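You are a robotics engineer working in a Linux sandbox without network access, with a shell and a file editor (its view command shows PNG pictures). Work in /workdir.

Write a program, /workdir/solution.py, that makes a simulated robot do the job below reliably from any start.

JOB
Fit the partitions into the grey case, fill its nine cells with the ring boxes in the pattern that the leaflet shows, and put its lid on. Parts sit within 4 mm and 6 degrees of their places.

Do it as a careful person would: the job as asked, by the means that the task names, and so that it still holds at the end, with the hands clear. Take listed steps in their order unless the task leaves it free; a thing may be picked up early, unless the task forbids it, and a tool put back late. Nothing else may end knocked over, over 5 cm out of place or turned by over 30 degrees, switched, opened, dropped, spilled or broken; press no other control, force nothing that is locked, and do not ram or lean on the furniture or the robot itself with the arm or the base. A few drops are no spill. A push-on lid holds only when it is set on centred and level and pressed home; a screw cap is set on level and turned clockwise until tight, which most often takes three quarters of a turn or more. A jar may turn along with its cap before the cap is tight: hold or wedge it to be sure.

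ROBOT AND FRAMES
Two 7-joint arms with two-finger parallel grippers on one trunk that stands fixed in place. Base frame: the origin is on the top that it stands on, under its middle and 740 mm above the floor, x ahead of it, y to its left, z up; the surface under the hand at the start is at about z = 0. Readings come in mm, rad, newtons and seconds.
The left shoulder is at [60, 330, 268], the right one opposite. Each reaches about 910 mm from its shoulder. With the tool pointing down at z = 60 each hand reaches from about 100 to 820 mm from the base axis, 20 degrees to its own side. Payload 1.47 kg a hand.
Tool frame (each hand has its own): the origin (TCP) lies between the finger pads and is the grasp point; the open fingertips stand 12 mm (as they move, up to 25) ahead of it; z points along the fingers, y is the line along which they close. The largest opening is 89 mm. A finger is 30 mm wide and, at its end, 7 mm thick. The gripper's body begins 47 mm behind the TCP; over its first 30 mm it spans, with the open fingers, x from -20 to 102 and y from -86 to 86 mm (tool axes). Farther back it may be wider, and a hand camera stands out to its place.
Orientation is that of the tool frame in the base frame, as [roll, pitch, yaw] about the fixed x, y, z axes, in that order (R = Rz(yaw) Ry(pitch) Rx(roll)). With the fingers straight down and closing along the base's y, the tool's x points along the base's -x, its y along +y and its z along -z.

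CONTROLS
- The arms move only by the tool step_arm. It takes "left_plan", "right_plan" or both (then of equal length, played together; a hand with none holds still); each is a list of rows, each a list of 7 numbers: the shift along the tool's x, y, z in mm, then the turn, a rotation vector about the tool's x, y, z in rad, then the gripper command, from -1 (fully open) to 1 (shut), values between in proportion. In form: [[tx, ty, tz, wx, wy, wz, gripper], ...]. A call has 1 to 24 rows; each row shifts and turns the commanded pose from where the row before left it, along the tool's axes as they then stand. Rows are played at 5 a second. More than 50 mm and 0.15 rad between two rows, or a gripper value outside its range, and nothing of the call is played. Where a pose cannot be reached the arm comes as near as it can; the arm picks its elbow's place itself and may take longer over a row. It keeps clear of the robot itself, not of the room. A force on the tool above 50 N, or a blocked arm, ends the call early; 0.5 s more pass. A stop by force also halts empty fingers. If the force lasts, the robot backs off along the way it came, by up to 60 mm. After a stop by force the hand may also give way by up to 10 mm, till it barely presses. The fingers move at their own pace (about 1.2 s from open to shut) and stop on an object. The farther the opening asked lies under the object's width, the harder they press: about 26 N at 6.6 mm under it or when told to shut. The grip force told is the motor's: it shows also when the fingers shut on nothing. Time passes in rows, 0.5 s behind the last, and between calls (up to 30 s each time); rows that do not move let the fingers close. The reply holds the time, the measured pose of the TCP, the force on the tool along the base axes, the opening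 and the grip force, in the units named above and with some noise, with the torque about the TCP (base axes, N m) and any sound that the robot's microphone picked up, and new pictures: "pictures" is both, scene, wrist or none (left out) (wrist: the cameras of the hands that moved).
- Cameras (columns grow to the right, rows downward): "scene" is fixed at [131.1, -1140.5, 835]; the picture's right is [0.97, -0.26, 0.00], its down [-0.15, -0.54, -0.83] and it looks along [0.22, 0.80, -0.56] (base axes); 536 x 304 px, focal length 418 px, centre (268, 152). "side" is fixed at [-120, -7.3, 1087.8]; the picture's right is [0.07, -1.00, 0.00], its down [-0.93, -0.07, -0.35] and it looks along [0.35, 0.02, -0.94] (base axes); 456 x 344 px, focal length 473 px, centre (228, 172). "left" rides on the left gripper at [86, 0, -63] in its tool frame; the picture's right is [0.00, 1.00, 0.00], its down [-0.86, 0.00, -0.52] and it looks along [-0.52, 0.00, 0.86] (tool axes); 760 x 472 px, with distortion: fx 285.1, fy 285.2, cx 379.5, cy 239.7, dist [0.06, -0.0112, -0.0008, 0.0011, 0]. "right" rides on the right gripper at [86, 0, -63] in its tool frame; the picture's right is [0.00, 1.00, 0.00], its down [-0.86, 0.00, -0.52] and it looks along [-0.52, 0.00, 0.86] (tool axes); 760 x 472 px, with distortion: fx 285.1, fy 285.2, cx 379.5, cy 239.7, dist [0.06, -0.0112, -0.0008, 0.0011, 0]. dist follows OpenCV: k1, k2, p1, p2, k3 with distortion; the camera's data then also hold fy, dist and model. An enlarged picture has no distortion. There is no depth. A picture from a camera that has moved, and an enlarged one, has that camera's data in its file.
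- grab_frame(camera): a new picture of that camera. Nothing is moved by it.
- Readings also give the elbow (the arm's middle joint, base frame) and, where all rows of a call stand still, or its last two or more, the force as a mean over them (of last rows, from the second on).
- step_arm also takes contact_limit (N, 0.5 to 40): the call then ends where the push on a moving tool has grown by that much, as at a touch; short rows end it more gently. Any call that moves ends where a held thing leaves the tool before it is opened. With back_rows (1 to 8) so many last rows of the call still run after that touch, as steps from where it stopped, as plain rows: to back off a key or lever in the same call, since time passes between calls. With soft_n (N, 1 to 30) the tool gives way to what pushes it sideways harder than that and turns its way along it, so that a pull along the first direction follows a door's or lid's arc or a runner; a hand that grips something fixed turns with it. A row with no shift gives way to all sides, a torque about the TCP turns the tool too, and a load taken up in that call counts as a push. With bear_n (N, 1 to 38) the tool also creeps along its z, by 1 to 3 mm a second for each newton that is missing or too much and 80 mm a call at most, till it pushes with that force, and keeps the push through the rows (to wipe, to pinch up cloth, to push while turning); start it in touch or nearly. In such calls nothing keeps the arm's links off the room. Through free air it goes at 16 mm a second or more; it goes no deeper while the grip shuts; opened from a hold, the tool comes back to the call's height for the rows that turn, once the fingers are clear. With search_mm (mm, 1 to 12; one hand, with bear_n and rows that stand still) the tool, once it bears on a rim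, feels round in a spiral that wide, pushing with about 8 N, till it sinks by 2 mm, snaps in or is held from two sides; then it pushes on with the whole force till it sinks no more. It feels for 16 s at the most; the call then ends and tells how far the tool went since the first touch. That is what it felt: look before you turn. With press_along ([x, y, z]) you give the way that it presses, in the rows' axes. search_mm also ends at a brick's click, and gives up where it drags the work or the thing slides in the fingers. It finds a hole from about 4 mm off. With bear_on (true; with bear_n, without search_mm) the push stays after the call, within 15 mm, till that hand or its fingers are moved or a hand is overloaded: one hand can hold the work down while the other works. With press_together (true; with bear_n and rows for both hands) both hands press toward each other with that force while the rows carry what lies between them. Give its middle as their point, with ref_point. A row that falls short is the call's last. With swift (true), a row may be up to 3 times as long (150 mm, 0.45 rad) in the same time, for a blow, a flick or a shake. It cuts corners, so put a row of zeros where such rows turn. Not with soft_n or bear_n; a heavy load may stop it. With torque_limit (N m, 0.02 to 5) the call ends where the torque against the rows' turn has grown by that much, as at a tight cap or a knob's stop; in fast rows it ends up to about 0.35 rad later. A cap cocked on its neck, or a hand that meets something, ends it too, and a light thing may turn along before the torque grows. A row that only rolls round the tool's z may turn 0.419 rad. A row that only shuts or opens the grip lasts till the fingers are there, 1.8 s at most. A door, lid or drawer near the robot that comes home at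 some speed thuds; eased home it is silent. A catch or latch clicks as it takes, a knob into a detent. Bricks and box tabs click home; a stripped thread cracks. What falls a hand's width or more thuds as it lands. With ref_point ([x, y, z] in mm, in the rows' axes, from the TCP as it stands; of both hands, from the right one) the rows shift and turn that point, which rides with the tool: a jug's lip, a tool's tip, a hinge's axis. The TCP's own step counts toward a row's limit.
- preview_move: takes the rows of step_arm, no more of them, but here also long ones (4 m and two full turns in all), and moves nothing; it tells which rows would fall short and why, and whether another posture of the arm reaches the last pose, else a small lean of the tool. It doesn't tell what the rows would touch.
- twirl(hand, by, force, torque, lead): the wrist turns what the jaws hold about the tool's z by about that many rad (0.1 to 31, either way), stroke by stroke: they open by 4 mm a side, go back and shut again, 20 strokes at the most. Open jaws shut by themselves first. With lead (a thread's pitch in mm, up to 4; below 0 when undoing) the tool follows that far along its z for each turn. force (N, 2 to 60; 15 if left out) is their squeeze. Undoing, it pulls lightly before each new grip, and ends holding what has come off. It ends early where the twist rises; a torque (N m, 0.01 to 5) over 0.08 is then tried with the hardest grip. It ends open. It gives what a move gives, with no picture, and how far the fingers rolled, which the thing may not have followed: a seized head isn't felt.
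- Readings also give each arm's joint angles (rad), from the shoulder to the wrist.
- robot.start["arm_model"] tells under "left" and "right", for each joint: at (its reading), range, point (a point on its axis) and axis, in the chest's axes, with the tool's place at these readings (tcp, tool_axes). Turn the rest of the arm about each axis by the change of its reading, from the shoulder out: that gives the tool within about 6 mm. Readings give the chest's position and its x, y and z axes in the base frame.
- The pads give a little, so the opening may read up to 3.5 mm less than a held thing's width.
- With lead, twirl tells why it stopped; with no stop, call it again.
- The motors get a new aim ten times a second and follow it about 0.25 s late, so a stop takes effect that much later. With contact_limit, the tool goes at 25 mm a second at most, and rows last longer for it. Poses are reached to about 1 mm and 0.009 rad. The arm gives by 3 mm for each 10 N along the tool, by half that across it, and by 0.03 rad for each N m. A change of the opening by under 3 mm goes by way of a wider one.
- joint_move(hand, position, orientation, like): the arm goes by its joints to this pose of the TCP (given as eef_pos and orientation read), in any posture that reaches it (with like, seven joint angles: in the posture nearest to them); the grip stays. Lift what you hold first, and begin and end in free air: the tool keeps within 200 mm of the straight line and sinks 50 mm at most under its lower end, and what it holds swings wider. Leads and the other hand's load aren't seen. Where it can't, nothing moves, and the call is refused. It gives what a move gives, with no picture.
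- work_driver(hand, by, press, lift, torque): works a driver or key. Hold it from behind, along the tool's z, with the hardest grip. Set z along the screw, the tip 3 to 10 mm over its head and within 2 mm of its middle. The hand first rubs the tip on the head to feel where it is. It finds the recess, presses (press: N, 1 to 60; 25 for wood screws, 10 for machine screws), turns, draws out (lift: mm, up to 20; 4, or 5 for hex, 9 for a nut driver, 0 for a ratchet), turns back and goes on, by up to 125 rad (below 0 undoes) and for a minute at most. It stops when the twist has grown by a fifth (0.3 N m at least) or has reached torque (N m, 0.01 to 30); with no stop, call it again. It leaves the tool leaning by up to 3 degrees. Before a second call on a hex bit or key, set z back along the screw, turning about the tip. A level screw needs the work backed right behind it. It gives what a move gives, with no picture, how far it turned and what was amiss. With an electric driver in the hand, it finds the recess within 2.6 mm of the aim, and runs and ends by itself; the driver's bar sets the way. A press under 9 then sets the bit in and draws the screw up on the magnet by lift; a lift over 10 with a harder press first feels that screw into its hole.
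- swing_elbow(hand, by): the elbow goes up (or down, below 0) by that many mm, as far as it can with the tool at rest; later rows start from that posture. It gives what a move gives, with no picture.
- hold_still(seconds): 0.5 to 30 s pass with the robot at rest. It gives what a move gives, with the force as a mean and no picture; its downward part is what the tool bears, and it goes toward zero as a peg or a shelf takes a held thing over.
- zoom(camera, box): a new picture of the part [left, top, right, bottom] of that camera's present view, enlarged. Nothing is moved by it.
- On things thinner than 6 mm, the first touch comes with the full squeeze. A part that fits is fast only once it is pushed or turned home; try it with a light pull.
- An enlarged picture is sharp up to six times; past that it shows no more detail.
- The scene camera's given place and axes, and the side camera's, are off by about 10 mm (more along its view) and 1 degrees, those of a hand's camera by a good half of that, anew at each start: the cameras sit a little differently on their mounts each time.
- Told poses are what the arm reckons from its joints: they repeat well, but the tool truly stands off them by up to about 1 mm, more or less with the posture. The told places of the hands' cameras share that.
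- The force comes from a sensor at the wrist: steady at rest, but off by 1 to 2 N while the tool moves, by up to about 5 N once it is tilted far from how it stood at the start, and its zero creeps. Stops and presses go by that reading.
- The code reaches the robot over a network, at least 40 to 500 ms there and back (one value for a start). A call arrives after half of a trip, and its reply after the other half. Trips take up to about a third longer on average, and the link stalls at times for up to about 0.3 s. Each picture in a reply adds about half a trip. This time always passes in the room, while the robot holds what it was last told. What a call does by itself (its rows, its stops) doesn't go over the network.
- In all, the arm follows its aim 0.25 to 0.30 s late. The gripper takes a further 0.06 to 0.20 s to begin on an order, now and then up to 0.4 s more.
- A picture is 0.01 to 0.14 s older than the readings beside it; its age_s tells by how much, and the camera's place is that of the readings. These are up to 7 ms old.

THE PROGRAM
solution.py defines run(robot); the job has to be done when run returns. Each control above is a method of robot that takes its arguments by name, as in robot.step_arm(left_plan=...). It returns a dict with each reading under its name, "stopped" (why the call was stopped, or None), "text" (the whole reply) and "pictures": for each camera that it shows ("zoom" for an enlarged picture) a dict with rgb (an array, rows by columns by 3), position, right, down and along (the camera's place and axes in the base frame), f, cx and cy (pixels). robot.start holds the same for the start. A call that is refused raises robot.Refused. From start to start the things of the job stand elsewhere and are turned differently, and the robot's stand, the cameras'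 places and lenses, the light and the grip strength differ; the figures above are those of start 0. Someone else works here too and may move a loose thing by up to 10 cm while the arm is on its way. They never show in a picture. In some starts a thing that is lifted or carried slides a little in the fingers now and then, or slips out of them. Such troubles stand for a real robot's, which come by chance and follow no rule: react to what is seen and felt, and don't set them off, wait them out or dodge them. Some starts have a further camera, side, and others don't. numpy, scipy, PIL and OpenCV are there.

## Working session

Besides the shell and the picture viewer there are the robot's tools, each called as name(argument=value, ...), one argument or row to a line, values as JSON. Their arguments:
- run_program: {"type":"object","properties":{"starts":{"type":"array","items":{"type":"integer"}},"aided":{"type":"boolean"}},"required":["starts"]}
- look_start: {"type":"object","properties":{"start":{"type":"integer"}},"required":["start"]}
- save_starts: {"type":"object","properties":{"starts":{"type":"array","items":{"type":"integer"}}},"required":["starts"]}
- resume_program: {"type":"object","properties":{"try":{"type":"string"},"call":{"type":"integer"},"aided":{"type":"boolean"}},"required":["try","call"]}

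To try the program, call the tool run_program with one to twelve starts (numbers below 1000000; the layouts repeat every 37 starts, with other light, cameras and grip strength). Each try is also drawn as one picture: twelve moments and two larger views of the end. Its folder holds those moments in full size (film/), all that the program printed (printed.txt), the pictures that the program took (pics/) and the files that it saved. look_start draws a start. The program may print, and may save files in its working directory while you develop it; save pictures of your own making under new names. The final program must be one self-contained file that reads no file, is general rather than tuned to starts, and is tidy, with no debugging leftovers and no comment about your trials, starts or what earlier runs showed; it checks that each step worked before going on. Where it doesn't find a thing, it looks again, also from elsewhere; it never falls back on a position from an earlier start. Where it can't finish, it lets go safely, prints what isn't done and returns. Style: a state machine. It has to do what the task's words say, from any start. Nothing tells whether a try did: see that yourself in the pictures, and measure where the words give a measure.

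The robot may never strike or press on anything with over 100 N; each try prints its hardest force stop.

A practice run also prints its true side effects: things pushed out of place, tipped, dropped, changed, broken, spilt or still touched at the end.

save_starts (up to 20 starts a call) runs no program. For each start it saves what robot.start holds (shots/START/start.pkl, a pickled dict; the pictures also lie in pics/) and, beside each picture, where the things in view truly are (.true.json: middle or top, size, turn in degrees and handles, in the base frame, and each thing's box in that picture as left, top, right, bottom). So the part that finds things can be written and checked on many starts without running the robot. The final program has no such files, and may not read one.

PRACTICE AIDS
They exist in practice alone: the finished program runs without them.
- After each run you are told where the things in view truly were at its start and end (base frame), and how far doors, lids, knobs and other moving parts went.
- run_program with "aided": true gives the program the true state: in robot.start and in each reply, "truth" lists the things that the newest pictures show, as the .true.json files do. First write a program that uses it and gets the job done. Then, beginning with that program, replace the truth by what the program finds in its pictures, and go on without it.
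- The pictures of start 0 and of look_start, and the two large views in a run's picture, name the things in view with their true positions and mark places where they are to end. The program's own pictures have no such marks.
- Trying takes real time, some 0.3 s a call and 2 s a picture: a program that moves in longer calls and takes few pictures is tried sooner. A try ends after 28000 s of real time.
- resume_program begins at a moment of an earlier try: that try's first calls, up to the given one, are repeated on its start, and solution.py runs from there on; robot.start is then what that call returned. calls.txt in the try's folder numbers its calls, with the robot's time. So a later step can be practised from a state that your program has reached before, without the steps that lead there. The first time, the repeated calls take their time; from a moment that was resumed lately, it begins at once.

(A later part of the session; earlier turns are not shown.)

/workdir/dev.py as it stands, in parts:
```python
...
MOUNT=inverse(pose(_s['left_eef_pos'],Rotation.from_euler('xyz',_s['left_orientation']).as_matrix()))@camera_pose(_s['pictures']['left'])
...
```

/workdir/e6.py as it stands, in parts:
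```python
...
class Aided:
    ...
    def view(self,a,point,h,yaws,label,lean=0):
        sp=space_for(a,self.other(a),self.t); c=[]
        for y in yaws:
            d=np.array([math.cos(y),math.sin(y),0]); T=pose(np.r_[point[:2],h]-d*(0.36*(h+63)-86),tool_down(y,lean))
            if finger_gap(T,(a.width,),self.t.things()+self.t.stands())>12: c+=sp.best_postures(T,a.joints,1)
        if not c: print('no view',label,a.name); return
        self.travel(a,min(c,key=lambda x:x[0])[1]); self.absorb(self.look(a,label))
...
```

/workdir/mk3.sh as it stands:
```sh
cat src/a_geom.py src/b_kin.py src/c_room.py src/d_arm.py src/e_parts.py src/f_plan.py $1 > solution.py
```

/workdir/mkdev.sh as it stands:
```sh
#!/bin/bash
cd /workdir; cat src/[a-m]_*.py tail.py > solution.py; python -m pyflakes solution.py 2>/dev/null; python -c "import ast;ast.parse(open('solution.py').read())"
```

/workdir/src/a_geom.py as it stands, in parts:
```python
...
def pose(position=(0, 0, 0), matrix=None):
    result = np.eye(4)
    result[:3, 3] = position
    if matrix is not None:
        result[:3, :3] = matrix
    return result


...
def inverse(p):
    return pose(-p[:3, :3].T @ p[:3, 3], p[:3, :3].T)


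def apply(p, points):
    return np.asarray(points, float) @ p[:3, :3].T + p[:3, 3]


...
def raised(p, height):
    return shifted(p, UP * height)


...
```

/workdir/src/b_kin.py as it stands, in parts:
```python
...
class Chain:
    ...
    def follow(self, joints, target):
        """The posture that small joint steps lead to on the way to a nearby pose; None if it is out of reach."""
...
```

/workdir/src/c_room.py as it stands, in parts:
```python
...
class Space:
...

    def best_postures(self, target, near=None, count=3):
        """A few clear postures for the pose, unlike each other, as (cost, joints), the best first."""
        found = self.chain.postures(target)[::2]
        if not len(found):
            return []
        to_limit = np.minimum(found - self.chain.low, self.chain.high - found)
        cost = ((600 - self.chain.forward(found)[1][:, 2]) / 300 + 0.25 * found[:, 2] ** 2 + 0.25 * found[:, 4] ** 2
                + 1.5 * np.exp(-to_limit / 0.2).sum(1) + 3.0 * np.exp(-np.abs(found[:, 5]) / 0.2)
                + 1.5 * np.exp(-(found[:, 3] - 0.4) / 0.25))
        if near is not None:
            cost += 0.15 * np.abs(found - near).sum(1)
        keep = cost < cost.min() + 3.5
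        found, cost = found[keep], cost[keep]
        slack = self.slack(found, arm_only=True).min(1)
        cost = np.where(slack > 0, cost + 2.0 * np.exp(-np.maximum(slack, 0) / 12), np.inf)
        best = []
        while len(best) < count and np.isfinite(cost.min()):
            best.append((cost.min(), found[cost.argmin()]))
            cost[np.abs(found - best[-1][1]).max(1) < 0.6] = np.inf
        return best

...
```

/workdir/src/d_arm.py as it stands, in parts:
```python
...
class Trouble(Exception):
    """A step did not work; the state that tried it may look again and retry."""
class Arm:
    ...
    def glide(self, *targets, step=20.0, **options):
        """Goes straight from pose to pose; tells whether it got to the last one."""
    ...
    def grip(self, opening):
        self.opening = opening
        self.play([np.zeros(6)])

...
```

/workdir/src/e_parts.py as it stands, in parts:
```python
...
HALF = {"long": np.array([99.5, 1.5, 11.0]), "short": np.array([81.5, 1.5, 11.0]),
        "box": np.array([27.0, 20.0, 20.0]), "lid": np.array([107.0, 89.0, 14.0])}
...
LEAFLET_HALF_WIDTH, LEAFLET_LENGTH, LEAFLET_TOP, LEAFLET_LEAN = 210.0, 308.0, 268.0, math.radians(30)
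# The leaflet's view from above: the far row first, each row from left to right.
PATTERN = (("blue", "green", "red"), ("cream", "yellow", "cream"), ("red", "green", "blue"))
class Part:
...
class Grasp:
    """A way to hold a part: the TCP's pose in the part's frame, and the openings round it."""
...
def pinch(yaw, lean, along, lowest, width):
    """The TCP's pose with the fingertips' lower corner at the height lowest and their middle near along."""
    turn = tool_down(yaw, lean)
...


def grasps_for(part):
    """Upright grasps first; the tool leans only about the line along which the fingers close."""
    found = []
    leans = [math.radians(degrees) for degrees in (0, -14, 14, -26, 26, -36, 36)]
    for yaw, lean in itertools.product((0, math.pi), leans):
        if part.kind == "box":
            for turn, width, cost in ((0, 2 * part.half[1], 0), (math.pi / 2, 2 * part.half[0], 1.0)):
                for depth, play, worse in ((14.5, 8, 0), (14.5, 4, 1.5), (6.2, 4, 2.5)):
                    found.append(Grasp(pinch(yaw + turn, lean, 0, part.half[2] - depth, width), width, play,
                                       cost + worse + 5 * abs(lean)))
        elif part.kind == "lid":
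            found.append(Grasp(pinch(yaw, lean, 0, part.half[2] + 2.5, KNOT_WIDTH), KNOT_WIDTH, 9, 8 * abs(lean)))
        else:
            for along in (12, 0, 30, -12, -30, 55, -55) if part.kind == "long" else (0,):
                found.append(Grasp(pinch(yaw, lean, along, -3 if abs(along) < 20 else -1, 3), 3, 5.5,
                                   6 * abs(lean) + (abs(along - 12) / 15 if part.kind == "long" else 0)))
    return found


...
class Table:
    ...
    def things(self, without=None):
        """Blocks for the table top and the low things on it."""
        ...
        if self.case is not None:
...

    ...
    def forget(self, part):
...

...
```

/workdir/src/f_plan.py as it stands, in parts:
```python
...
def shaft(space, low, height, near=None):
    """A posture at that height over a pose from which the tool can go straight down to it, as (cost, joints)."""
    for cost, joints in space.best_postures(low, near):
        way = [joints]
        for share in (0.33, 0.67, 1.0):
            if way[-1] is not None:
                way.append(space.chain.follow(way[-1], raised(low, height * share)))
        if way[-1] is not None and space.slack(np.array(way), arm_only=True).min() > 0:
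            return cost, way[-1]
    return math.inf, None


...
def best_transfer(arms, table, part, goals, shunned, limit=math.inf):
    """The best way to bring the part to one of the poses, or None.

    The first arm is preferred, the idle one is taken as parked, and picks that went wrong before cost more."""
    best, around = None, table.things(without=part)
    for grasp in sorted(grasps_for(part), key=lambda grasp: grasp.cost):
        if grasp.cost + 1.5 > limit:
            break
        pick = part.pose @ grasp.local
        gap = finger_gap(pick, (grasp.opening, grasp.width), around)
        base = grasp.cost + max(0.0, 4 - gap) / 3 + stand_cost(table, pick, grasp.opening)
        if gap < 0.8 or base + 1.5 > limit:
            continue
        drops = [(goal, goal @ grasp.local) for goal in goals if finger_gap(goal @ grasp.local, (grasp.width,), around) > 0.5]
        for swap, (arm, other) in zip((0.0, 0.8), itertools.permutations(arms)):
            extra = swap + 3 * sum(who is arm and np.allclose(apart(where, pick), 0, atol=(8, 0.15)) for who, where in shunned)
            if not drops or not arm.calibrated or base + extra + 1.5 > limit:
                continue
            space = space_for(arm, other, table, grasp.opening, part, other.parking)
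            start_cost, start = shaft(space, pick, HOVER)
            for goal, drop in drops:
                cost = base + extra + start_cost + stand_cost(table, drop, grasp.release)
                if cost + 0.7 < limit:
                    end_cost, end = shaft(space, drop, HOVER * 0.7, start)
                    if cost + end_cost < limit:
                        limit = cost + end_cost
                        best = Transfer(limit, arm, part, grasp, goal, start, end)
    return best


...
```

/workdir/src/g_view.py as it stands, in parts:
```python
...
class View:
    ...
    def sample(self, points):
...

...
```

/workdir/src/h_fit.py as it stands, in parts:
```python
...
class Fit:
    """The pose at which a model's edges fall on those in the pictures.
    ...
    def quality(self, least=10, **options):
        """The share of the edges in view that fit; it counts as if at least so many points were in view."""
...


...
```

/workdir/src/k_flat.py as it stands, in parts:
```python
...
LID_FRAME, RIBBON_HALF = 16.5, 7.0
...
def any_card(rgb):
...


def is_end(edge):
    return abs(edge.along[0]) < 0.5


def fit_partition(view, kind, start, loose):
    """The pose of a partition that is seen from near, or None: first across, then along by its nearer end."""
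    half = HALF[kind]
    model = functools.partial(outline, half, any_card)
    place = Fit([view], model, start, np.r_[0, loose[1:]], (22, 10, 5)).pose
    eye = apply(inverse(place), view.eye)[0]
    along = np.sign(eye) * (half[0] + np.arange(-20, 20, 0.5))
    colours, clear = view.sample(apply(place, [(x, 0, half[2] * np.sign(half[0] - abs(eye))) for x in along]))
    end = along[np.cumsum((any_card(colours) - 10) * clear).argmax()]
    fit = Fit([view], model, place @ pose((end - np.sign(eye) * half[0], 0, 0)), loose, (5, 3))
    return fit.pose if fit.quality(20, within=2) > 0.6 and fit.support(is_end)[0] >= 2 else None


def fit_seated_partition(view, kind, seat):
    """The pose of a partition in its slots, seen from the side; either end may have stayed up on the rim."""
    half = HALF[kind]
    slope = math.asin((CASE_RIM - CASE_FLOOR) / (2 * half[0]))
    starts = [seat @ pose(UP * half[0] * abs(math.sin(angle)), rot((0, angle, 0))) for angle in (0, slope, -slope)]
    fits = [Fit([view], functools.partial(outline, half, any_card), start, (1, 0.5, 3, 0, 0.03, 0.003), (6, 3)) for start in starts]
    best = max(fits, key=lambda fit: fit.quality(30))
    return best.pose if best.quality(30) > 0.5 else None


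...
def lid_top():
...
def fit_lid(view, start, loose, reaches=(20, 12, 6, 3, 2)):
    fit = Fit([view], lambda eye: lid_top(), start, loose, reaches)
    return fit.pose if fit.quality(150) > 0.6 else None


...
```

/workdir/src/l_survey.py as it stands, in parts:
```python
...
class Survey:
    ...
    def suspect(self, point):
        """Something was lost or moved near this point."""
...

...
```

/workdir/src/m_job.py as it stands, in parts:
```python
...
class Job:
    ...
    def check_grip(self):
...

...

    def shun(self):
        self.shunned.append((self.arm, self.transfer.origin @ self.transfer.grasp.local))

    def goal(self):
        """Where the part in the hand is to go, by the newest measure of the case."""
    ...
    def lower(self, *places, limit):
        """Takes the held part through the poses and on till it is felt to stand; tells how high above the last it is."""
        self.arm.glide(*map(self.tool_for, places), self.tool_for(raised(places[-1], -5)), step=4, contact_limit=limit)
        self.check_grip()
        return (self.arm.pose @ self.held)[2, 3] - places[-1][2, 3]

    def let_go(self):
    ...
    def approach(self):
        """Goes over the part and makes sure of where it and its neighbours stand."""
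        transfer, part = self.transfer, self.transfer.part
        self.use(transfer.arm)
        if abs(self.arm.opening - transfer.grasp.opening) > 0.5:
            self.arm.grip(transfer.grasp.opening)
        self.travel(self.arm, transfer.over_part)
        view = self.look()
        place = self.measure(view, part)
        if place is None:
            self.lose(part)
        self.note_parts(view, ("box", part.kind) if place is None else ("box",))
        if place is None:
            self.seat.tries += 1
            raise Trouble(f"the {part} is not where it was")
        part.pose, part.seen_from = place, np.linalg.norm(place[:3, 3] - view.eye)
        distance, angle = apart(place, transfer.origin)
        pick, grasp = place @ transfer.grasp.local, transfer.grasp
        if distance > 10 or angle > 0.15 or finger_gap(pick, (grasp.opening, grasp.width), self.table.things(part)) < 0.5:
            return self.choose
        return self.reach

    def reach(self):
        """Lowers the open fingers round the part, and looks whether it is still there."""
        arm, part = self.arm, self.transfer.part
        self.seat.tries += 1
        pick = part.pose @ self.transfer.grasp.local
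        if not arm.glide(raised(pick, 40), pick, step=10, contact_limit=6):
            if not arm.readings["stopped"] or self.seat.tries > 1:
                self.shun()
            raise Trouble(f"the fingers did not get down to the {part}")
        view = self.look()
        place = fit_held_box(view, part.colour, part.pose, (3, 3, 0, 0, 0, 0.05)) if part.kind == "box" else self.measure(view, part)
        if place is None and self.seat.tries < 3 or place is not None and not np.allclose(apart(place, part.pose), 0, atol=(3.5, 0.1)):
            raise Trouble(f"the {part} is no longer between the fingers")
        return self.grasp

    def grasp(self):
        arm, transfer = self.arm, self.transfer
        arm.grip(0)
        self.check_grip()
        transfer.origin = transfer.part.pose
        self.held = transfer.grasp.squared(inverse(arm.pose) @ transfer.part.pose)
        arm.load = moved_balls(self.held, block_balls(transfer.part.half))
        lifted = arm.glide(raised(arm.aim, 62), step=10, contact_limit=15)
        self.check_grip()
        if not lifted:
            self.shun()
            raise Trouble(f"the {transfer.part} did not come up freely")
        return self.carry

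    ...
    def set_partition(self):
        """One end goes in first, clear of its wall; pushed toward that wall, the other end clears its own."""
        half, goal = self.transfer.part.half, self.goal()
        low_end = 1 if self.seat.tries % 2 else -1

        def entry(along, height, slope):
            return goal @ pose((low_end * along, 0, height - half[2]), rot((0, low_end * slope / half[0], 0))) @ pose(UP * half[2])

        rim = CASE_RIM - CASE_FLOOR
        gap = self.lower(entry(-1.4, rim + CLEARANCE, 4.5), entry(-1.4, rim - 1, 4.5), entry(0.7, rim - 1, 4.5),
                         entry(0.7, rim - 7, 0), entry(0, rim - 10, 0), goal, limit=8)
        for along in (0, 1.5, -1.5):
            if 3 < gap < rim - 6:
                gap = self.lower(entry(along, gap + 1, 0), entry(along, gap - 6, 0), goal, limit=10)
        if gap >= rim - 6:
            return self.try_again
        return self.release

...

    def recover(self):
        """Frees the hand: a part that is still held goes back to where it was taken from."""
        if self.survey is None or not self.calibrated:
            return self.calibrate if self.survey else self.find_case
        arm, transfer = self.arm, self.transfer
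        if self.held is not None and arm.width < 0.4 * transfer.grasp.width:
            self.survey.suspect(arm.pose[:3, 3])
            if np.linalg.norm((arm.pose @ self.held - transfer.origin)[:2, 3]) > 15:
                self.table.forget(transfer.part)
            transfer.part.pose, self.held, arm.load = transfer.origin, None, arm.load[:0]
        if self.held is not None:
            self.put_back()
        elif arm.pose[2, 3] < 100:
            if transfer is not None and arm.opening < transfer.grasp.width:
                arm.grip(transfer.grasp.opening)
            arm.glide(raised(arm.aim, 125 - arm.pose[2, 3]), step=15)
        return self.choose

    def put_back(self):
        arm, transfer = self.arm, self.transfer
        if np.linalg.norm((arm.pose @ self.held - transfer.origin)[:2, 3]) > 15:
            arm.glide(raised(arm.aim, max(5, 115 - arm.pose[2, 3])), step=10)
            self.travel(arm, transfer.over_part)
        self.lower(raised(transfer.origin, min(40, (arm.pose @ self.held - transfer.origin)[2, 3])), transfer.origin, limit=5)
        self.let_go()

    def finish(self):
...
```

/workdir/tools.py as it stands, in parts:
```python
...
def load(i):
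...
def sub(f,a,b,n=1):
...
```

```bash
cd /workdir; cat t_flat.py; python - <<'EOF'
from tools import sub
s=open('src/k_flat.py').read()
i=s.index('def is_end(edge):'); j=s.index('def fit_seated_partition')
s=s[:i]+'''def fit_partition(view, kind, start, loose):
    """The pose of a partition that is seen from near, or None: first across, then along by an end that is in view."""
    half = HALF[kind]
    model = functools.partial(outline, half, any_card)
    fit = Fit([view], model, start, np.r_[0, loose[1:]], (22, 10, 5))
    eye = apply(inverse(fit.pose), view.eye)[0]
    shifts = np.arange(-20, 20, 0.5)
    for end in np.sign([eye, -eye]):
        line = [(end * (half[0] + shift), 0, half[2] * np.sign(half[0] - end * eye)) for shift in shifts]
        colours, clear = view.sample(apply(fit.pose, line))
        shift = shifts[np.cumsum((any_card(colours) - 10) * clear).argmax()]
        if clear[np.abs(shifts) < 4].all() and clear[np.abs(shifts - shift) < 2].all():
            if abs(shift) > 18:
                return None
            fit = Fit([view], model, fit.pose @ pose((end * shift, 0, 0)), loose, (5, 3))
            break
    return fit.pose if fit.quality(20, within=2) > 0.6 else None


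'''+s[j:]
open('src/k_flat.py','w').write(s)
sub('k_flat.py','''    fit = Fit([view], lambda eye: lid_top(), start, loose, reaches)
    return fit.pose if fit.quality(150) > 0.6 else None''','''    """The lid's pose, or None. One frame width along the ribbon the edges fit nearly as well, so those poses are tried too."""
    fits = [Fit([view], lambda eye: lid_top(), start, loose, reaches)]
    fits += [Fit([view], lambda eye: lid_top(), fits[0].pose @ pose((0, shift, 0)), loose, (5, 3, 2))
             for shift in (LID_FRAME, -LID_FRAME)]
    best = max(fits, key=lambda fit: fit.quality(150))
    return best.pose if best.quality(150) > 0.6 else None''')
sub('c_room.py','''    def best_postures(self, target, near=None, count=3):
        """A few clear postures for the pose, unlike each other, as (cost, joints), the best first."""''','''    def crowding(self, joints):
        """The cost of each posture for coming near something. The robot guards itself, so that margin may be cut."""
        slack = self.slack(joints, arm_only=True)
        return np.where((slack > (0, 0, 0, -14, 0)).all(1), 2.0 * np.exp(-np.maximum(slack.min(1), -14) / 12), np.inf)

    def best_postures(self, target, near=None, count=3):
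        """A few clear postures for the pose, unlike each other, as (cost, joints), the best first."""''')
sub('c_room.py','''        found, cost = found[keep], cost[keep]
        slack = self.slack(found, arm_only=True).min(1)
        cost = np.where(slack > 0, cost + 2.0 * np.exp(-np.maximum(slack, 0) / 12), np.inf)
''','''        found, cost = found[keep], cost[keep] + self.crowding(found[keep])
''')
sub('f_plan.py','''    for cost, joints in space.best_postures(low, near):
        way = [joints]
        for share in (0.33, 0.67, 1.0):
            if way[-1] is not None:
                way.append(space.chain.follow(way[-1], raised(low, height * share)))
        if way[-1] is not None and space.slack(np.array(way), arm_only=True).min() > 0:
            return cost, way[-1]
    return math.inf, None
''','''    best = math.inf, None
    for cost, joints in space.best_postures(low, near):
        way = [joints if cost < best[0] else None]
        for fraction in (0.33, 0.67, 1.0):
            if way[-1] is not None:
                way.append(space.chain.follow(way[-1], raised(low, height * fraction)))
        if way[-1] is not None:
            crowding = space.crowding(np.array(way))
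            best = min(best, (cost + crowding.max() - crowding[0], way[-1]), key=lambda option: option[0])
    return best
''')
sub('e_parts.py','''            for along in (12, 0, 30, -12, -30, 55, -55) if part.kind == "long" else (0,):
                found.append(Grasp(pinch(yaw, lean, along, -3 if abs(along) < 20 else -1, 3), 3, 5.5,
                                   6 * abs(lean) + (abs(along - 12) / 15 if part.kind == "long" else 0)))''',
'''            for along in (12, 0, 30, -12, -30, 55, -55) if part.kind == "long" else (0,):
                found.append(Grasp(pinch(yaw, lean, along, -3 if abs(along) < 20 else -1, 3), 3, 5.5,
                                   6 * abs(lean) + (abs(along - 12) / 15 if part.kind == "long" else 0)))''')
EOF
cat > t1.py <<'EOF'
from dev import *
for kind in('long','short'):
  for g in grasps_for(Part(kind,np.eye(4))):
    if g.local[0,0]>0: continue
    cam=g.local@MOUNT; h=HALF[kind]; e=np.sign(cam[0,3]); p=apply(inverse(cam),(e*h[0],0,h[2]*np.sign(h[0]-abs(cam[0,3]))))
    print(kind,g.local[:3,3],'cam',cam[:3,3],'row %.0f'%(240+285*p[1]/p[2]),'cost %.1f'%g.cost)
EOF
python t1.py
```

```text
from dev import *
stat={}; T0={}; n=0
for run in (sys.argv[1:] or RUNS):
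    L=views(run)
    for i,r in enumerate(L):
        if r['label'] not in ('calib','survey','over') or (r['label']=='over' and 'box' in r['part']): continue
        v=r['view'](); n+=1; R=min(520,1.5*v.eye[2])
        for what in ('partition','lid'):
            t0=time.time()
            B=find_partitions(v,sheet_under([v],1.5,R),17) if what=='partition' else find_lid(v,sheet_under([v],4,R),14)
            T0[what]=T0.get(what,0)+time.time()-t0
            T=[(true_part(x),x) for x in r['truth'] if what in x['name'] and true_part(x)]
            used=set()
            for p,x in T:
                c,clear=v.sample(apply(p.pose,np.vstack([line_points(a,b,10) for a,b in zip(rectangle(*p.half),np.roll(rectangle(*p.half),1,0))]))); top=p.pose[:3,3]+UP*p.half[2]
                dist=np.linalg.norm(top-v.eye); steep=(v.eye[2]-top[2])/dist
                m=[(np.linalg.norm((b.pose[:3,3]-p.pose[:3,3])[:2]),j) for j,b in enumerate(B) if b.kind==p.kind]
                hit=m and min(m)[0]<15
                if hit: used.add(min(m)[1])
                if not hit and (clear.mean()<(0.99 if what=='partition' else .85) or steep<(0.8 if what=="partition" else 0.65)): continue
                key=(what,r['label']); s=stat.setdefault(key,dict(n=0,err=[])); s['n']+=1
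                if hit:
                    b=B[min(m)[1]]; e=inverse(p.pose)@b.pose
                    s['err'].append([*e[:3,3],math.degrees(wrap(yaw_of(e),math.pi)),math.degrees(tilt_of(e))])
                else: print('miss',run,i,r['label'],p.kind,p.pose[:3,3],'dist %.0f steep %.2f'%(dist,steep),v.pixels(top))
            for j,b in enumerate(B):
                if j not in used: print('FP',run,i,r['label'],b.kind,b.pose[:3,3],round(math.degrees(yaw_of(b.pose))),v.pixels(b.pose[:3,3]))
for k,s in stat.items():
    e=np.abs(s['err']); print(k,s['n'],len(e),'p50',np.median(e,0),'p95',np.percentile(e,95,0),'max',e.max(0))
print({k:t/n for k,t in T0.items()})
long [-12.     0.    21.65] cam [-97.8   -0.12  84.15] row 59 cost 0.0
long [ 0.    0.   21.65] cam [-85.8   -0.12  84.15] row -14 cost 0.8
long [-30.     0.    23.65] cam [-115.8    -0.12   86.15] row 127 cost 1.2
long [12.    0.   21.65] cam [-73.8   -0.12  84.15] row -105 cost 1.6
long [30.    0.   23.65] cam [-55.8   -0.12  86.15] row -279 cost 2.8
long [-55.     0.    23.65] cam [-140.8    -0.12   86.15] row 200 cost 2.9
long [55.    0.   23.65] cam [-30.8   -0.12  86.15] row -722 cost 4.5
long [-7.13  0.   24.55] cam [-75.26  -0.12 105.95] row 66 cost 1.5
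long [ 4.51  0.   24.55] cam [-63.62  -0.12 105.95] row 19 cost 2.3
long [-24.6    0.    26.55] cam [-92.73  -0.12 107.95] row 130 cost 2.7
long [16.16  0.   24.55] cam [-51.97  -0.12 105.95] row -32 cost 3.1
long [33.62  0.   26.55] cam [-34.51  -0.12 107.95] row -111 cost 4.3
long [-48.85   0.    26.55] cam [-116.98   -0.12  107.95] row 196 cost 4.3
long [57.88  0.   26.55] cam [-10.25  -0.12 107.95] row -248 cost 5.9
long [-16.16   0.    24.55] cam [-114.53   -0.12   64.44] row 49 cost 1.5
long [-4.51  0.   24.55] cam [-102.88   -0.12   64.44] row -21 cost 2.3
long [-33.62   0.    26.55] cam [-131.99   -0.12   66.44] row 123 cost 2.7
long [ 7.13  0.   24.55] cam [-91.24  -0.12  64.44] row -150 cost 3.1
long [24.6   0.   26.55] cam [-73.78  -0.12  66.44] row -542 cost 4.3
long [-57.88   0.    26.55] cam [-156.25   -0.12   66.44] row 196 cost 4.3
long [48.85  0.   26.55] cam [-49.52  -0.12  66.44] row -5404 cost 5.9
long [-2.61  0.   25.73] cam [-52.33  -0.12 119.52] row 85 cost 2.7
long [ 8.18  0.   25.73] cam [-41.54  -0.12 119.52] row 54 cost 3.5
long [-18.79   0.    27.73] cam [-68.5   -0.12 121.52] row 132 cost 3.9
long [18.96  0.   25.73] cam [-30.76  -0.12 119.52] row 22 cost 4.3
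long [35.14  0.   27.73] cam [-14.58  -0.12 121.52] row -22 cost 5.5
long [-41.26   0.    27.73] cam [-90.97  -0.12 121.52] row 192 cost 5.6
long [57.61  0.   27.73] cam [  7.89  -0.12 121.52] row 436 cost 7.2
long [-18.96   0.    25.73] cam [-123.48   -0.12   44.3 ] row 50 cost 2.7
long [-8.18  0.   25.73] cam [-112.69   -0.12   44.3 ] row -32 cost 3.5
long [-35.14   0.    27.73] cam [-139.66   -0.12   46.3 ] row 125 cost 3.9
long [ 2.61  0.   25.73] cam [-101.91   -0.12   44.3 ] row -161 cost 4.3
long [18.79  0.   27.73] cam [-85.73  -0.12  46.3 ] row -1147 cost 5.5
long [-57.61   0.    27.73] cam [-162.13   -0.12   46.3 ] row 192 cost 5.6
long [41.26  0.   27.73] cam [-63.26  -0.12  46.3 ] row 1492 cost 7.2
long [ 1.26  0.   25.76] cam [-31.42  -0.12 126.76] row 104 cost 3.8
long [10.96  0.   25.76] cam [-21.71  -0.12 126.76] row 82 cost 4.6
long [-13.31   0.    27.76] cam [-45.98  -0.12 128.76] row 139 cost 5.0
long [20.67  0.   25.76] cam [-12.    -0.12 126.76] row 61 cost 5.4
long [35.24  0.   27.76] cam [  2.56  -0.12 128.76] row 519 cost 6.6
long [-33.53   0.    27.76] cam [-66.21  -0.12 128.76] row 185 cost 6.6
long [55.46  0.   27.76] cam [ 22.78  -0.12 128.76] row 463 cost 8.2
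long [-20.67   0.    25.76] cam [-126.82   -0.12   25.89] row 72 cost 3.8
long [-10.96   0.    25.76] cam [-117.12   -0.12   25.89] row -13 cost 4.6
long [-35.24   0.    27.76] cam [-141.39   -0.12   27.89] row 137 cost 5.0
long [-1.26  0.   25.76] cam [-107.41   -0.12   25.89] row -167 cost 5.4
long [13.31  0.   27.76] cam [-92.84  -0.12  27.89] row -11199 cost 6.6
long [-55.46   0.    27.76] cam [-161.61   -0.12   27.89] row 194 cost 6.6
long [33.53  0.   27.76] cam [-72.62  -0.12  27.89] row 648 cost 8.2
short [ 0.    0.   21.65] cam [-85.8   -0.12  84.15] row 85 cost 0.0
short [ 4.51  0.   24.55] cam [-63.62  -0.12 105.95] row 90 cost 1.5
short [-4.51  0.   24.55] cam [-102.88   -0.12   64.44] row 80 cost 1.5
short [ 8.18  0.   25.73] cam [-41.54  -0.12 119.52] row 105 cost 2.7
short [-8.18  0.   25.73] cam [-112.69   -0.12   44.3 ] row 91 cost 2.7
short [10.96  0.   25.76] cam [-21.71  -0.12 126.76] row 123 cost 3.8
short [-10.96   0.    25.76] cam [-117.12   -0.12   25.89] row 119 cost 3.8
```

```bash
cd /workdir; python - <<'EOF'
from tools import sub
sub('e_parts.py','''            for along in (12, 0, 30, -12, -30, 55, -55) if part.kind == "long" else (0,):
                found.append(Grasp(pinch(yaw, lean, along, -3 if abs(along) < 20 else -1, 3), 3, 5.5,
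                                   6 * abs(lean) + (abs(along - 12) / 15 if part.kind == "long" else 0)))''',
'''            for along, worse in OFF_CENTRE[part.kind].items():
                found.append(Grasp(pinch(yaw, lean, along, -3 if abs(along) < 20 else -1, 3), 3, 5.5, worse + 6 * abs(lean)))''')
sub('e_parts.py','''# The leaflet's view''','''# How far toward the camera's end a partition may be held, and the cost; from 12 on that end of a long one is in view.
OFF_CENTRE = {"long": {12: 0, 30: 1.2, 55: 2.9, 0: 2.5, -30: 4.5, -55: 6}, "short": {0: 0, 25: 2.5, -25: 4}}
# The leaflet's view''')
sub('f_plan.py','swap + 3 * sum(','swap + 1.5 * sum(')
sub('m_job.py','''    def shun(self):
        self.shunned.append((self.arm, self.transfer.origin @ self.transfer.grasp.local))

''','')
sub('m_job.py','''            self.seat.tries += 1
            raise Trouble(f"the {part} is not where it was")''','''            raise Trouble(f"the {part} is not where it was")''')
sub('m_job.py','''self.table.things(part)) < 0.5:
            return self.choose
''','''self.table.things(part)) < 0.5:
            raise Trouble(f"the {part} or its neighbour stands otherwise than was thought")
''')
sub('m_job.py','''        self.seat.tries += 1
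        pick = part.pose''','''        pick = part.pose''')
sub('m_job.py','''            if not arm.readings["stopped"] or self.seat.tries > 1:
                self.shun()
''','')
sub('m_job.py','self.seat.tries < 3 or place is not None','self.seat.tries < 2 or place is not None')
sub('m_job.py','''            self.shun()
            raise Trouble(f"the {transfer.part} did not come up freely")''','''            raise Trouble(f"the {transfer.part} did not come up freely")''')
sub('m_job.py','''                self.check_grip()
                self.shun()
''','')
s=open('src/m_job.py').read()
i=s.index('    def recover(self):'); j=s.index('    def put_back(self):')
s=s[:i]+'''    def recover(self):
        """Frees the hand: a part that is still held goes back to where it was taken from, a lost one is looked for."""
        if not self.calibrated:
            return self.calibrate if self.survey else self.find_case
        arm, transfer, lost = self.arm, self.transfer, False
        if transfer is not None:
            self.seat.tries += 1
            self.shunned.append((transfer.arm, transfer.origin @ transfer.grasp.local))
        if self.held is not None and arm.width < 0.4 * transfer.grasp.width:
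            transfer.part.pose, lost = transfer.origin, self.carried_off()
            if lost:
                self.table.forget(transfer.part)
                self.survey.suspect(arm.pose[:3, 3])
            self.held, arm.load = None, arm.load[:0]
        if self.held is not None:
            self.put_back()
        elif arm.pose[2, 3] < 100:
            if transfer is not None and arm.opening < transfer.grasp.width:
                arm.grip(transfer.grasp.opening)
            arm.glide(raised(arm.aim, 125 - arm.pose[2, 3]), step=15)
        return self.search if lost else self.choose

    def carried_off(self):
        return np.linalg.norm((self.arm.pose @ self.held - self.transfer.origin)[:2, 3]) > 15

'''+s[j:]
s=s.replace('''        if np.linalg.norm((arm.pose @ self.held - transfer.origin)[:2, 3]) > 15:
''','''        if self.carried_off():
''')
open('src/m_job.py','w').write(s)
sub('m_job.py','low_end = 1 if self.seat.tries % 2 else -1','low_end = -1 if self.seat.tries % 2 else 1')
EOF
(timeout 500 python fake.py "[16,12,21,22]" > tmp/f1.txt & timeout 500 python t_flat.py > tmp/f2.txt;  wait); cat tmp/f1.txt tmp/f2.txt | cut -c1-400;  grep -h -- "->" tmp/fake{12,16}.txt | awk '{for(i=1;i<=NF;i++) if($i=="cost" && $(i+1)>4.5) print}' | cut -c1-200
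```

```text
16 seated 14 t 352 pics 66 real 54 [] ['The case is packed and its lid is on.']
12 seated 14 t 339 pics 66 real 49 [] ['The case is packed and its lid is on.']
21 seated 14 t 337 pics 66 real 43 [] ['The case is packed and its lid is on.']
22 seated 14 t 342 pics 65 real 45 [] ['The case is packed and its lid is on.']
miss 010_start20 0 survey long [179. 135.  17.] dist 333 steep 0.97 [317.04 111.87]
('lid', 'calib') 13 13 p50 [1.01 0.73 1.69 0.25 0.14] p95 [3.36 1.96 3.3  0.56 0.38] max [3.93 2.24 4.24 0.77 0.49]
('partition', 'survey') 28 27 p50 [0.41 0.56 0.   0.06 0.  ] p95 [13.15  2.19  0.    0.21  0.  ] max [13.67  2.69  0.    0.91  0.  ]
('lid', 'survey') 11 11 p50 [0.89 0.59 2.18 0.21 0.15] p95 [2.08 7.81 6.03 0.4  0.25] max [ 2.56 13.53  9.38  0.42  0.27]
('partition', 'over') 30 30 p50 [0.41 0.67 0.   0.15 0.  ] p95 [1.11 1.31 0.   0.73 0.  ] max [1.25 1.55 0.   0.75 0.  ]
('lid', 'over') 8 8 p50 [0.26 0.47 0.86 0.29 0.22] p95 [1.24 1.03 1.47 0.52 0.4 ] max [1.36 1.16 1.49 0.58 0.4 ]
{'partition': 0.16321905742992054, 'lid': 0.453888184374029}
    -> cream ring box at (0, -68) in the case: right cost 9.3 from [121. 243.  20.] yaw 1.2 tilt 0.0 grasp [ 7.9 -0.  33.6] w 40.0 open 56.0 tilt 26
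    -> long partition at (28, 0) in the case: left cost 5.9 from [ 212.5 -364.8   17. ] yaw -90.1 tilt 0.0 grasp [-12.    0.   21.7] w 3 open 14.0 tilt 0
    -> long partition at (-28, 0) in the case: right cost 8.0 from [ 178.5 -364.5   17. ] yaw -90.1 tilt 0.0 grasp [20.7 -0.  25.8] w 3 open 14.0 tilt 36
```

```bash
cd /workdir; ./mkdev.sh; cat > rep.sh <<'EOF'
#!/bin/bash
# summary of runs
for d in "$@"; do echo "== $d"; grep -nE "^[a-zA-Z_]|REFUSED|left the tool|NONE|ok False|in_place False|cpu" $d/printed.txt | cut -c1-260; done
EOF
chmod +x rep.sh
```

```text
(no output)
```

run_program(
  starts=[53,49,38],
  aided=true,
)

```text
start 53: the program ran to its end; ended at 528 s after 283 calls; force stops 0; side effects: none; picture: runs/014_start53/film.png
truly, at the start (base frame, mm): long partition middle [179.0, -365.0, 17.0], turned -90.0 degrees; short partition middle [247.0, -365.0, 17.0], turned -90.0 degrees; long partition middle [213.0, -365.0, 17.0], turned -90.0 degrees; short partition middle [281.0, -365.0, 17.0], turned -90.0 degrees; red ring box middle [118.0, 99.0, 20.0], turned -8.0 degrees; green ring box middle [437.0, 303.0, 20.0], turned 65.0 degrees; blue ring box middle [238.0, 343.0, 20.0], turned -35.0 degrees; cream ring box middle [212.0, 47.0, 20.0], turned 4.0 degrees; yellow ring box middle [39.0, 195.0, 20.0], turned 1.0 degrees; cream ring box middle [406.0, 207.0, 20.0], turned 15.0 degrees; blue ring box middle [142.0, -84.0, 20.0], turned 87.0 degrees; green ring box middle [345.0, 80.0, 20.0], turned -13.0 degrees; red ring box middle [425.0, 64.0, 20.0], turned 14.0 degrees; window lid middle [496.0, -436.0, 24.0], turned 173.0 degrees; case leaflet middle [580.0, -26.0, 133.0], turned -90.0 degrees;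 trade case middle [315.0, -110.0, 13.0], turned -90.0 degrees
truly, at the end (base frame, mm): long partition middle [286.0, -111.0, 14.0], turned 90.0 degrees; short partition middle [315.0, -145.0, 14.0], turned -180.0 degrees; long partition middle [342.0, -111.0, 14.0], turned 90.0 degrees; short partition middle [314.0, -77.0, 14.0], turned 0.0 degrees; red ring box middle [258.0, -42.0, 23.0], turned -90.0 degrees; green ring box middle [259.0, -111.0, 23.0], turned -90.0 degrees; blue ring box middle [258.0, -179.0, 23.0], turned -90.0 degrees; cream ring box middle [317.0, -178.0, 23.0], turned -90.0 degrees; yellow ring box middle [314.0, -111.0, 23.0], turned -90.0 degrees; cream ring box middle [314.0, -41.0, 23.0], turned -90.0 degrees; blue ring box middle [372.0, -43.0, 23.0], turned 90.0 degrees; green ring box middle [371.0, -111.0, 23.0], turned -90.0 degrees; red ring box middle [371.0, -178.0, 23.0], turned 90.0 degrees; window lid middle [315.0, -112.0, 41.0], turned -90.0 degrees
 yaw 90.3 tilt 0.0 err [0.1 0.4 0. ] yaw 0.3
    in_place True: [-0.4 -0.2  0. ] yaw 0.2 tilt 0.0
    measure cream ring box: [314.2 -40.9  23. ] yaw -89.6 tilt 0.0 err [0.2 0.1 0. ] yaw 0.4
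    in_place True: [1.5 0.3 0. ] yaw 0.2 tilt 0.0
    measure yellow ring box: [ 314.4 -110.9   23. ] yaw -89.5 tilt 0.0 err [0.4 0.1 0. ] yaw 0.5
    in_place True: [-0.5  0.2  0. ] yaw 0.3 tilt 0.0
    measure cream ring box: [ 316.7 -178.2   23. ] yaw -89.8 tilt 0.0 err [ 0.7 -0.2  0. ] yaw 0.2
    in_place True: [ 0.2 -1.8  0. ] yaw 0.0 tilt 0.0
    measure red ring box: None NONE
    measure green ring box: [ 258.7 -111.2   23. ] yaw -89.6 tilt 0.0 err [-0.3 -0.2  0. ] yaw 0.4
    in_place True: [-0.6 -0.   0. ] yaw 0.3 tilt 0.0
    measure blue ring box: [ 258.5 -179.4   23. ] yaw 89.8 tilt 0.0 err [ 0.5 -0.4  0. ] yaw -0.2
    in_place True: [-0.8  0.4  0. ] yaw -0.4 tilt 0.0
    pic 72 call 266 tool [ 309.7 -105.9  230. ]
    case ok True moved [0.1 0.1] -0.02 err [-0.2 -0.3] 0.16
    measure red ring box: [258.3 -42.5  23. ] yaw 90.4 tilt 0.0 err [ 0.3 -0.5  0. ] yaw 0.4
    in_place True: [-0.   0.3  0. ] yaw 0.2 tilt 0.0
[499s #266] approach
    pic 73 call 269 tool [ 495.6 -435.3  130.2]
    measure lid: [ 495.7 -435.5   14. ] yaw 173.1 tilt 0.0 err [-0.3  0.5  0. ] yaw 0.1
    saw 0, known 14
[503s #269] reach
    pic 74 call 271 tool [ 494.6 -436.4   54.8]
    measure lid: [ 495.3 -435.2   14. ] yaw 173.1 tilt 0.0 err [-0.7  0.8  0. ] yaw 0.1
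[508s #271] grasp
[513s #273] carry
[518s #276] line_up
    pic 75 call 278 tool [ 313.6 -110.9  106.2]
    held: [ 313.4 -109.6   65.9] yaw -89.6 tilt 0.3 err [-0.6  0.4  0.9] yaw 0.4 vs expected [-1.5 -0.3  1.3] yaw 0.2 tilt 0.1
[519s #278] set_lid
    #279 stopped step_arm: stopped in row 12 (right hand): the force on the tool changed by as much as was asked; the commanded pose now lies on the row's line, as far along as the tool got pos [ 315.8 -111.8   72.6] F [-0.8  0.   0.9] w 22.0
    lowered: gap 1.3 F [-0.8  0.   0.9] T [-2. -9.  1.]
[523s #279] release
[526s #281] verify
    pic 76 call 282 tool [ 314.8 -112.7  131.8]
    measure lid: [ 314.7 -111.2   32. ] yaw -89.8 tilt 0.3 err [-0.3  0.8  1. ] yaw 0.2
    in_place True: [-0.9  0.   1. ] yaw 0.0 tilt 0.3
[526s #282] choose
    -> lid at (0, 0) in the case: right cost 2.1 from [ 314.7 -111.2   32. ] yaw -89.8 tilt 0.3 grasp [ 0.   0.  41.5] w 22.0 open 40.0 tilt 0
[526s #282] finish
The case is packed and its lid is on.
END t 528 calls 283 pics 77 cpu 52

start 49: the program ran to its end; ended at 505 s after 279 calls; force stops 0; side effects: none; picture: runs/014_start49/film.png
truly, at the start (base frame, mm): long partition middle [229.0, -365.0, 17.0], turned -90.0 degrees; short partition middle [297.0, -365.0, 17.0], turned -90.0 degrees; long partition middle [263.0, -365.0, 17.0], turned -90.0 degrees; short partition middle [330.0, -357.0, 17.0], turned -90.0 degrees; red ring box middle [224.0, 170.0, 20.0], turned 179.0 degrees; green ring box middle [440.0, 251.0, 20.0], turned -159.0 degrees; blue ring box middle [265.0, 52.0, 20.0], turned -164.0 degrees; cream ring box middle [356.0, 181.0, 20.0], turned -145.0 degrees; yellow ring box middle [345.0, 95.0, 20.0], turned 8.0 degrees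; cream ring box middle [121.0, 243.0, 20.0], turned -179.0 degrees; blue ring box middle [122.0, -44.0, 20.0], turned -61.0 degrees; green ring box middle [206.0, -146.0, 20.0], turned -134.0 degrees; red ring box middle [399.0, 326.0, 20.0], turned 81.0 degrees; window lid middle [530.0, -424.0, 24.0], turned -63.0 degrees; case leaflet middle [588.0, -36.0, 133.0], turned -84.0 degrees; trade case middle [365.0, -110.0, 13.0], turned -90.0 degrees
truly, at the end (base frame, mm): long partition middle [338.0, -110.0, 14.0], turned 90.0 degrees; short partition middle [366.0, -144.0, 14.0], turned 0.0 degrees; long partition middle [394.0, -110.0, 14.0], turned -90.0 degrees; short partition middle [366.0, -76.0, 14.0], turned 0.0 degrees; red ring box middle [423.0, -176.0, 23.0], turned 90.0 degrees; green ring box middle [423.0, -112.0, 23.0], turned 90.0 degrees; blue ring box middle [423.0, -44.0, 23.0], turned 90.0 degrees; cream ring box middle [367.0, -41.0, 23.0], turned -90.0 degrees; yellow ring box middle [366.0, -109.0, 23.0], turned -90.0 degrees; cream ring box middle [367.0, -178.0, 23.0], turned -90.0 degrees; blue ring box middle [308.0, -179.0, 23.0], turned -90.0 degrees; green ring box middle [310.0, -112.0, 23.0], turned -90.0 degrees; red ring box middle [309.0, -43.0, 23.0], turned 90.0 degrees; window lid middle [367.0, -109.0, 41.0], turned -90.0 degrees
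 ok True moved [-0.1  0. ] 0.02 err [0.6 0.1] 0.12
    measure blue ring box: [423.6 -43.3  23. ] yaw -89.9 tilt 0.0 err [0.6 0.7 0. ] yaw 0.1
    in_place True: [-1.5 -1.1  0. ] yaw 0.0 tilt 0.0
    measure green ring box: [ 423.9 -111.4   23. ] yaw -89.7 tilt 0.0 err [0.9 0.6 0. ] yaw 0.3
    in_place True: [-1.6 -1.3  0. ] yaw 0.2 tilt 0.0
    measure red ring box: [ 423.9 -175.3   23. ] yaw -89.9 tilt 0.0 err [0.9 0.7 0. ] yaw 0.1
    in_place True: [ 2.5 -1.1  0. ] yaw -0.0 tilt 0.0
    measure cream ring box: [367.9 -41.1  23. ] yaw 90.5 tilt 0.0 err [ 0.9 -0.1  0. ] yaw 0.5
    in_place True: [ 0.8 -1.4  0. ] yaw 0.4 tilt 0.0
    measure yellow ring box: [ 367.7 -109.1   23. ] yaw -89.9 tilt 0.0 err [ 1.7 -0.1  0. ] yaw 0.1
    in_place True: [ 0.9 -1.1  0. ] yaw -0.0 tilt 0.0
    measure cream ring box: [ 367.9 -177.5   23. ] yaw 90.6 tilt 0.0 err [0.9 0.5 0. ] yaw 0.6
    in_place True: [ 0.4 -1.2  0. ] yaw 0.4 tilt 0.0
    measure red ring box: [309.6 -42.7  23. ] yaw 90.3 tilt 0.0 err [0.6 0.3 0. ] yaw 0.3
    in_place True: [-0.7  0.8  0. ] yaw 0.2 tilt 0.0
    measure green ring box: [ 311.3 -112.    23. ] yaw 89.6 tilt 0.0 err [1.3 0.  0. ] yaw -0.4
    in_place True: [-2.  -0.7  0. ] yaw -0.5 tilt 0.0
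    measure blue ring box: [ 309.5 -179.6   23. ] yaw 90.1 tilt 0.0 err [1.5 0.4 0. ] yaw 0.1
    in_place True: [-1.6  1.2  0. ] yaw -0.0 tilt 0.0
[472s #262] approach
    pic 75 call 265 tool [ 532.1 -429.2  130.8]
    measure lid: [ 530.6 -424.3   14. ] yaw 117.5 tilt 0.0 err [ 0.6 -0.3  0. ] yaw 0.5
    saw 0, known 14
[478s #265] reach
    pic 76 call 267 tool [ 530.6 -425.2   55.7]
    measure lid: [ 529.8 -424.2   14. ] yaw 117.5 tilt 0.0 err [-0.2 -0.2  0. ] yaw 0.5
[482s #267] grasp
[487s #269] carry
[492s #272] line_up
    pic 77 call 274 tool [ 367.  -110.5  106.2]
    held: [ 366.7 -110.2   65.5] yaw 90.0 tilt 0.5 err [-0.3 -0.2  1.5] yaw -0.0 vs expected [0.2 0.4 0.5] yaw -0.1 tilt 0.1
[493s #274] set_lid
    lowered: gap 0.5 F [-5.2 -3.7 13.6] T [-7. 11.  3.]
[496s #275] release
[500s #277] verify
    pic 78 call 278 tool [ 367.9 -111.   127.1]
    measure lid: [ 367.  -109.9   31.8] yaw 90.2 tilt 0.4 err [-0.  -0.9  0.8] yaw 0.2
    in_place True: [-0.  -0.4  0.8] yaw 0.0 tilt 0.4
[500s #278] choose
    -> lid at (0, 0) in the case: right cost 1.3 from [ 367.  -109.9   31.8] yaw 90.2 tilt 0.4 grasp [ 0.   0.  41.5] w 22.0 open 40.0 tilt 0
[500s #278] finish
The case is packed and its lid is on.
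END t 505 calls 279 pics 79 cpu 49

start 38: the program ran to its end; ended at 454 s after 230 calls; force stops 0; side effects: none; picture: runs/014_start38/film.png
truly, at the start (base frame, mm): long partition middle [229.0, -315.0, 17.0], turned -90.0 degrees; short partition middle [297.0, -304.0, 17.0], turned -90.0 degrees; long partition middle [263.0, -315.0, 17.0], turned -90.0 degrees; short partition middle [331.0, -315.0, 17.0], turned -90.0 degrees; red ring box middle [251.0, 162.0, 20.0], turned -152.0 degrees; green ring box middle [289.0, 252.0, 20.0], turned -148.0 degrees; blue ring box middle [217.0, -137.0, 20.0], turned -74.0 degrees; cream ring box middle [381.0, 139.0, 20.0], turned 34.0 degrees; yellow ring box middle [158.0, -51.0, 20.0], turned -95.0 degrees; cream ring box middle [162.0, 155.0, 20.0], turned -167.0 degrees; blue ring box middle [461.0, 344.0, 20.0], turned 26.0 degrees; green ring box middle [122.0, 223.0, 20.0], turned 165.0 degrees; red ring box middle [426.0, 264.0, 20.0], turned -80.0 degrees; window lid middle [513.0, -370.0, 24.0], turned 81.0 degrees; case leaflet middle [611.0, 17.0, 133.0], turned -92.0 degrees; trade case middle [365.0, -60.0, 13.0], turned -90.0 degrees
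truly, at the end (base frame, mm): long partition middle [337.0, -59.0, 14.0], turned -90.0 degrees; short partition middle [365.0, -25.0, 14.0], turned 0.0 degrees; long partition middle [393.0, -59.0, 14.0], turned -90.0 degrees; short partition middle [365.0, -93.0, 14.0], turned 0.0 degrees; red ring box middle [421.0, -127.0, 23.0], turned 90.0 degrees; green ring box middle [421.0, -59.0, 23.0], turned -90.0 degrees; blue ring box middle [422.0, 8.0, 23.0], turned -90.0 degrees; cream ring box middle [366.0, 7.0, 23.0], turned 90.0 degrees; yellow ring box middle [365.0, -61.0, 23.0], turned -90.0 degrees; cream ring box middle [365.0, -129.0, 23.0], turned 90.0 degrees; blue ring box middle [310.0, -128.0, 23.0], turned -90.0 degrees; green ring box middle [309.0, -58.0, 23.0], turned -91.0 degrees; red ring box middle [309.0, 9.0, 23.0], turned -90.0 degrees; window lid middle [365.0, -58.0, 41.0], turned 90.0 degrees
rue moved [-0.2  0. ] -0.29 err [-0.3 -0.5] -0.18
    measure blue ring box: [420.8   8.1  23. ] yaw 89.8 tilt 0.0 err [-0.2  0.1  0. ] yaw -0.2
    in_place True: [-0.2  0.1  0. ] yaw -0.0 tilt 0.0
    measure green ring box: [420.1 -59.   23. ] yaw 89.9 tilt 0.0 err [-0.9 -0.   0. ] yaw -0.1
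    in_place True: [0.7 0.6 0. ] yaw 0.0 tilt 0.0
    measure red ring box: [ 419.6 -127.9   23. ] yaw -90.2 tilt 0.0 err [-0.4 -0.9  0. ] yaw -0.2
    in_place True: [-0.2  0.9  0. ] yaw -0.0 tilt 0.0
    measure cream ring box: [364.8   7.3  23. ] yaw 89.9 tilt 0.0 err [-0.2  0.3  0. ] yaw -0.1
    in_place True: [-1.1  0.1  0. ] yaw 0.0 tilt 0.0
    measure yellow ring box: [363.6 -61.1  23. ] yaw 89.7 tilt 0.0 err [-0.4 -0.1  0. ] yaw -0.3
    in_place True: [-1.6  1.1  0. ] yaw -0.1 tilt 0.0
    measure cream ring box: [ 364.1 -129.1   23. ] yaw -90.1 tilt 0.0 err [-0.9 -0.1  0. ] yaw -0.1
    in_place True: [-1.6  0.4  0. ] yaw 0.1 tilt 0.0
    measure red ring box: [307.9   9.1  23. ] yaw 89.5 tilt 0.0 err [-0.1  0.1  0. ] yaw -0.5
    in_place True: [0.4 1.  0. ] yaw -0.3 tilt 0.0
    measure green ring box: [308.1 -57.7  23. ] yaw -91.0 tilt 0.0 err [-0.9  0.3  0. ] yaw 0.0
    in_place True: [1.7 0.6 0. ] yaw -0.8 tilt 0.0
    measure blue ring box: [ 308.3 -127.9   23. ] yaw -90.5 tilt 0.0 err [-0.7  0.1  0. ] yaw -0.5
    in_place True: [-0.5  0.2  0. ] yaw -0.3 tilt 0.0
[416s #213] approach
    pic 62 call 216 tool [ 513.2 -369.6  131. ]
    measure lid: [ 511.9 -371.4   14. ] yaw 80.8 tilt 0.0 err [-1.1 -1.4  0. ] yaw -0.2
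    saw 0, known 14
[423s #216] reach
    pic 63 call 218 tool [ 511.3 -370.2   56.1]
    measure lid: [ 511.3 -370.9   14. ] yaw 80.8 tilt 0.0 err [-1.7 -0.9  0. ] yaw -0.2
[428s #218] grasp
[433s #220] carry
[440s #223] line_up
    pic 64 call 225 tool [364.3 -58.9 107.5]
    held: [363.9 -60.4  66.2] yaw 89.5 tilt 0.5 err [-0.1 -1.4  1.2] yaw -0.5 vs expected [-1.2  0.1  1. ] yaw -0.0 tilt 0.3
[441s #225] set_lid
    lowered: gap 1.1 F [-3.3 -7.6 13.2] T [19.  6. 19.]
[445s #226] release
[448s #228] verify
    pic 65 call 229 tool [364.7 -57.1 128.1]
    measure lid: [364.6 -59.6  31.9] yaw 89.8 tilt 0.3 err [-0.4 -1.6  0.9] yaw -0.2
    in_place True: [-0.   0.   0.9] yaw 0.0 tilt 0.3
[448s #229] choose
    -> lid at (0, 0) in the case: right cost 1.9 from [364.6 -59.6  31.9] yaw 89.8 tilt 0.3 grasp [ 0.   0.  41.5] w 22.0 open 40.0 tilt 0
[448s #229] finish
The case is packed and its lid is on.
END t 454 calls 230 pics 66 cpu 41
```

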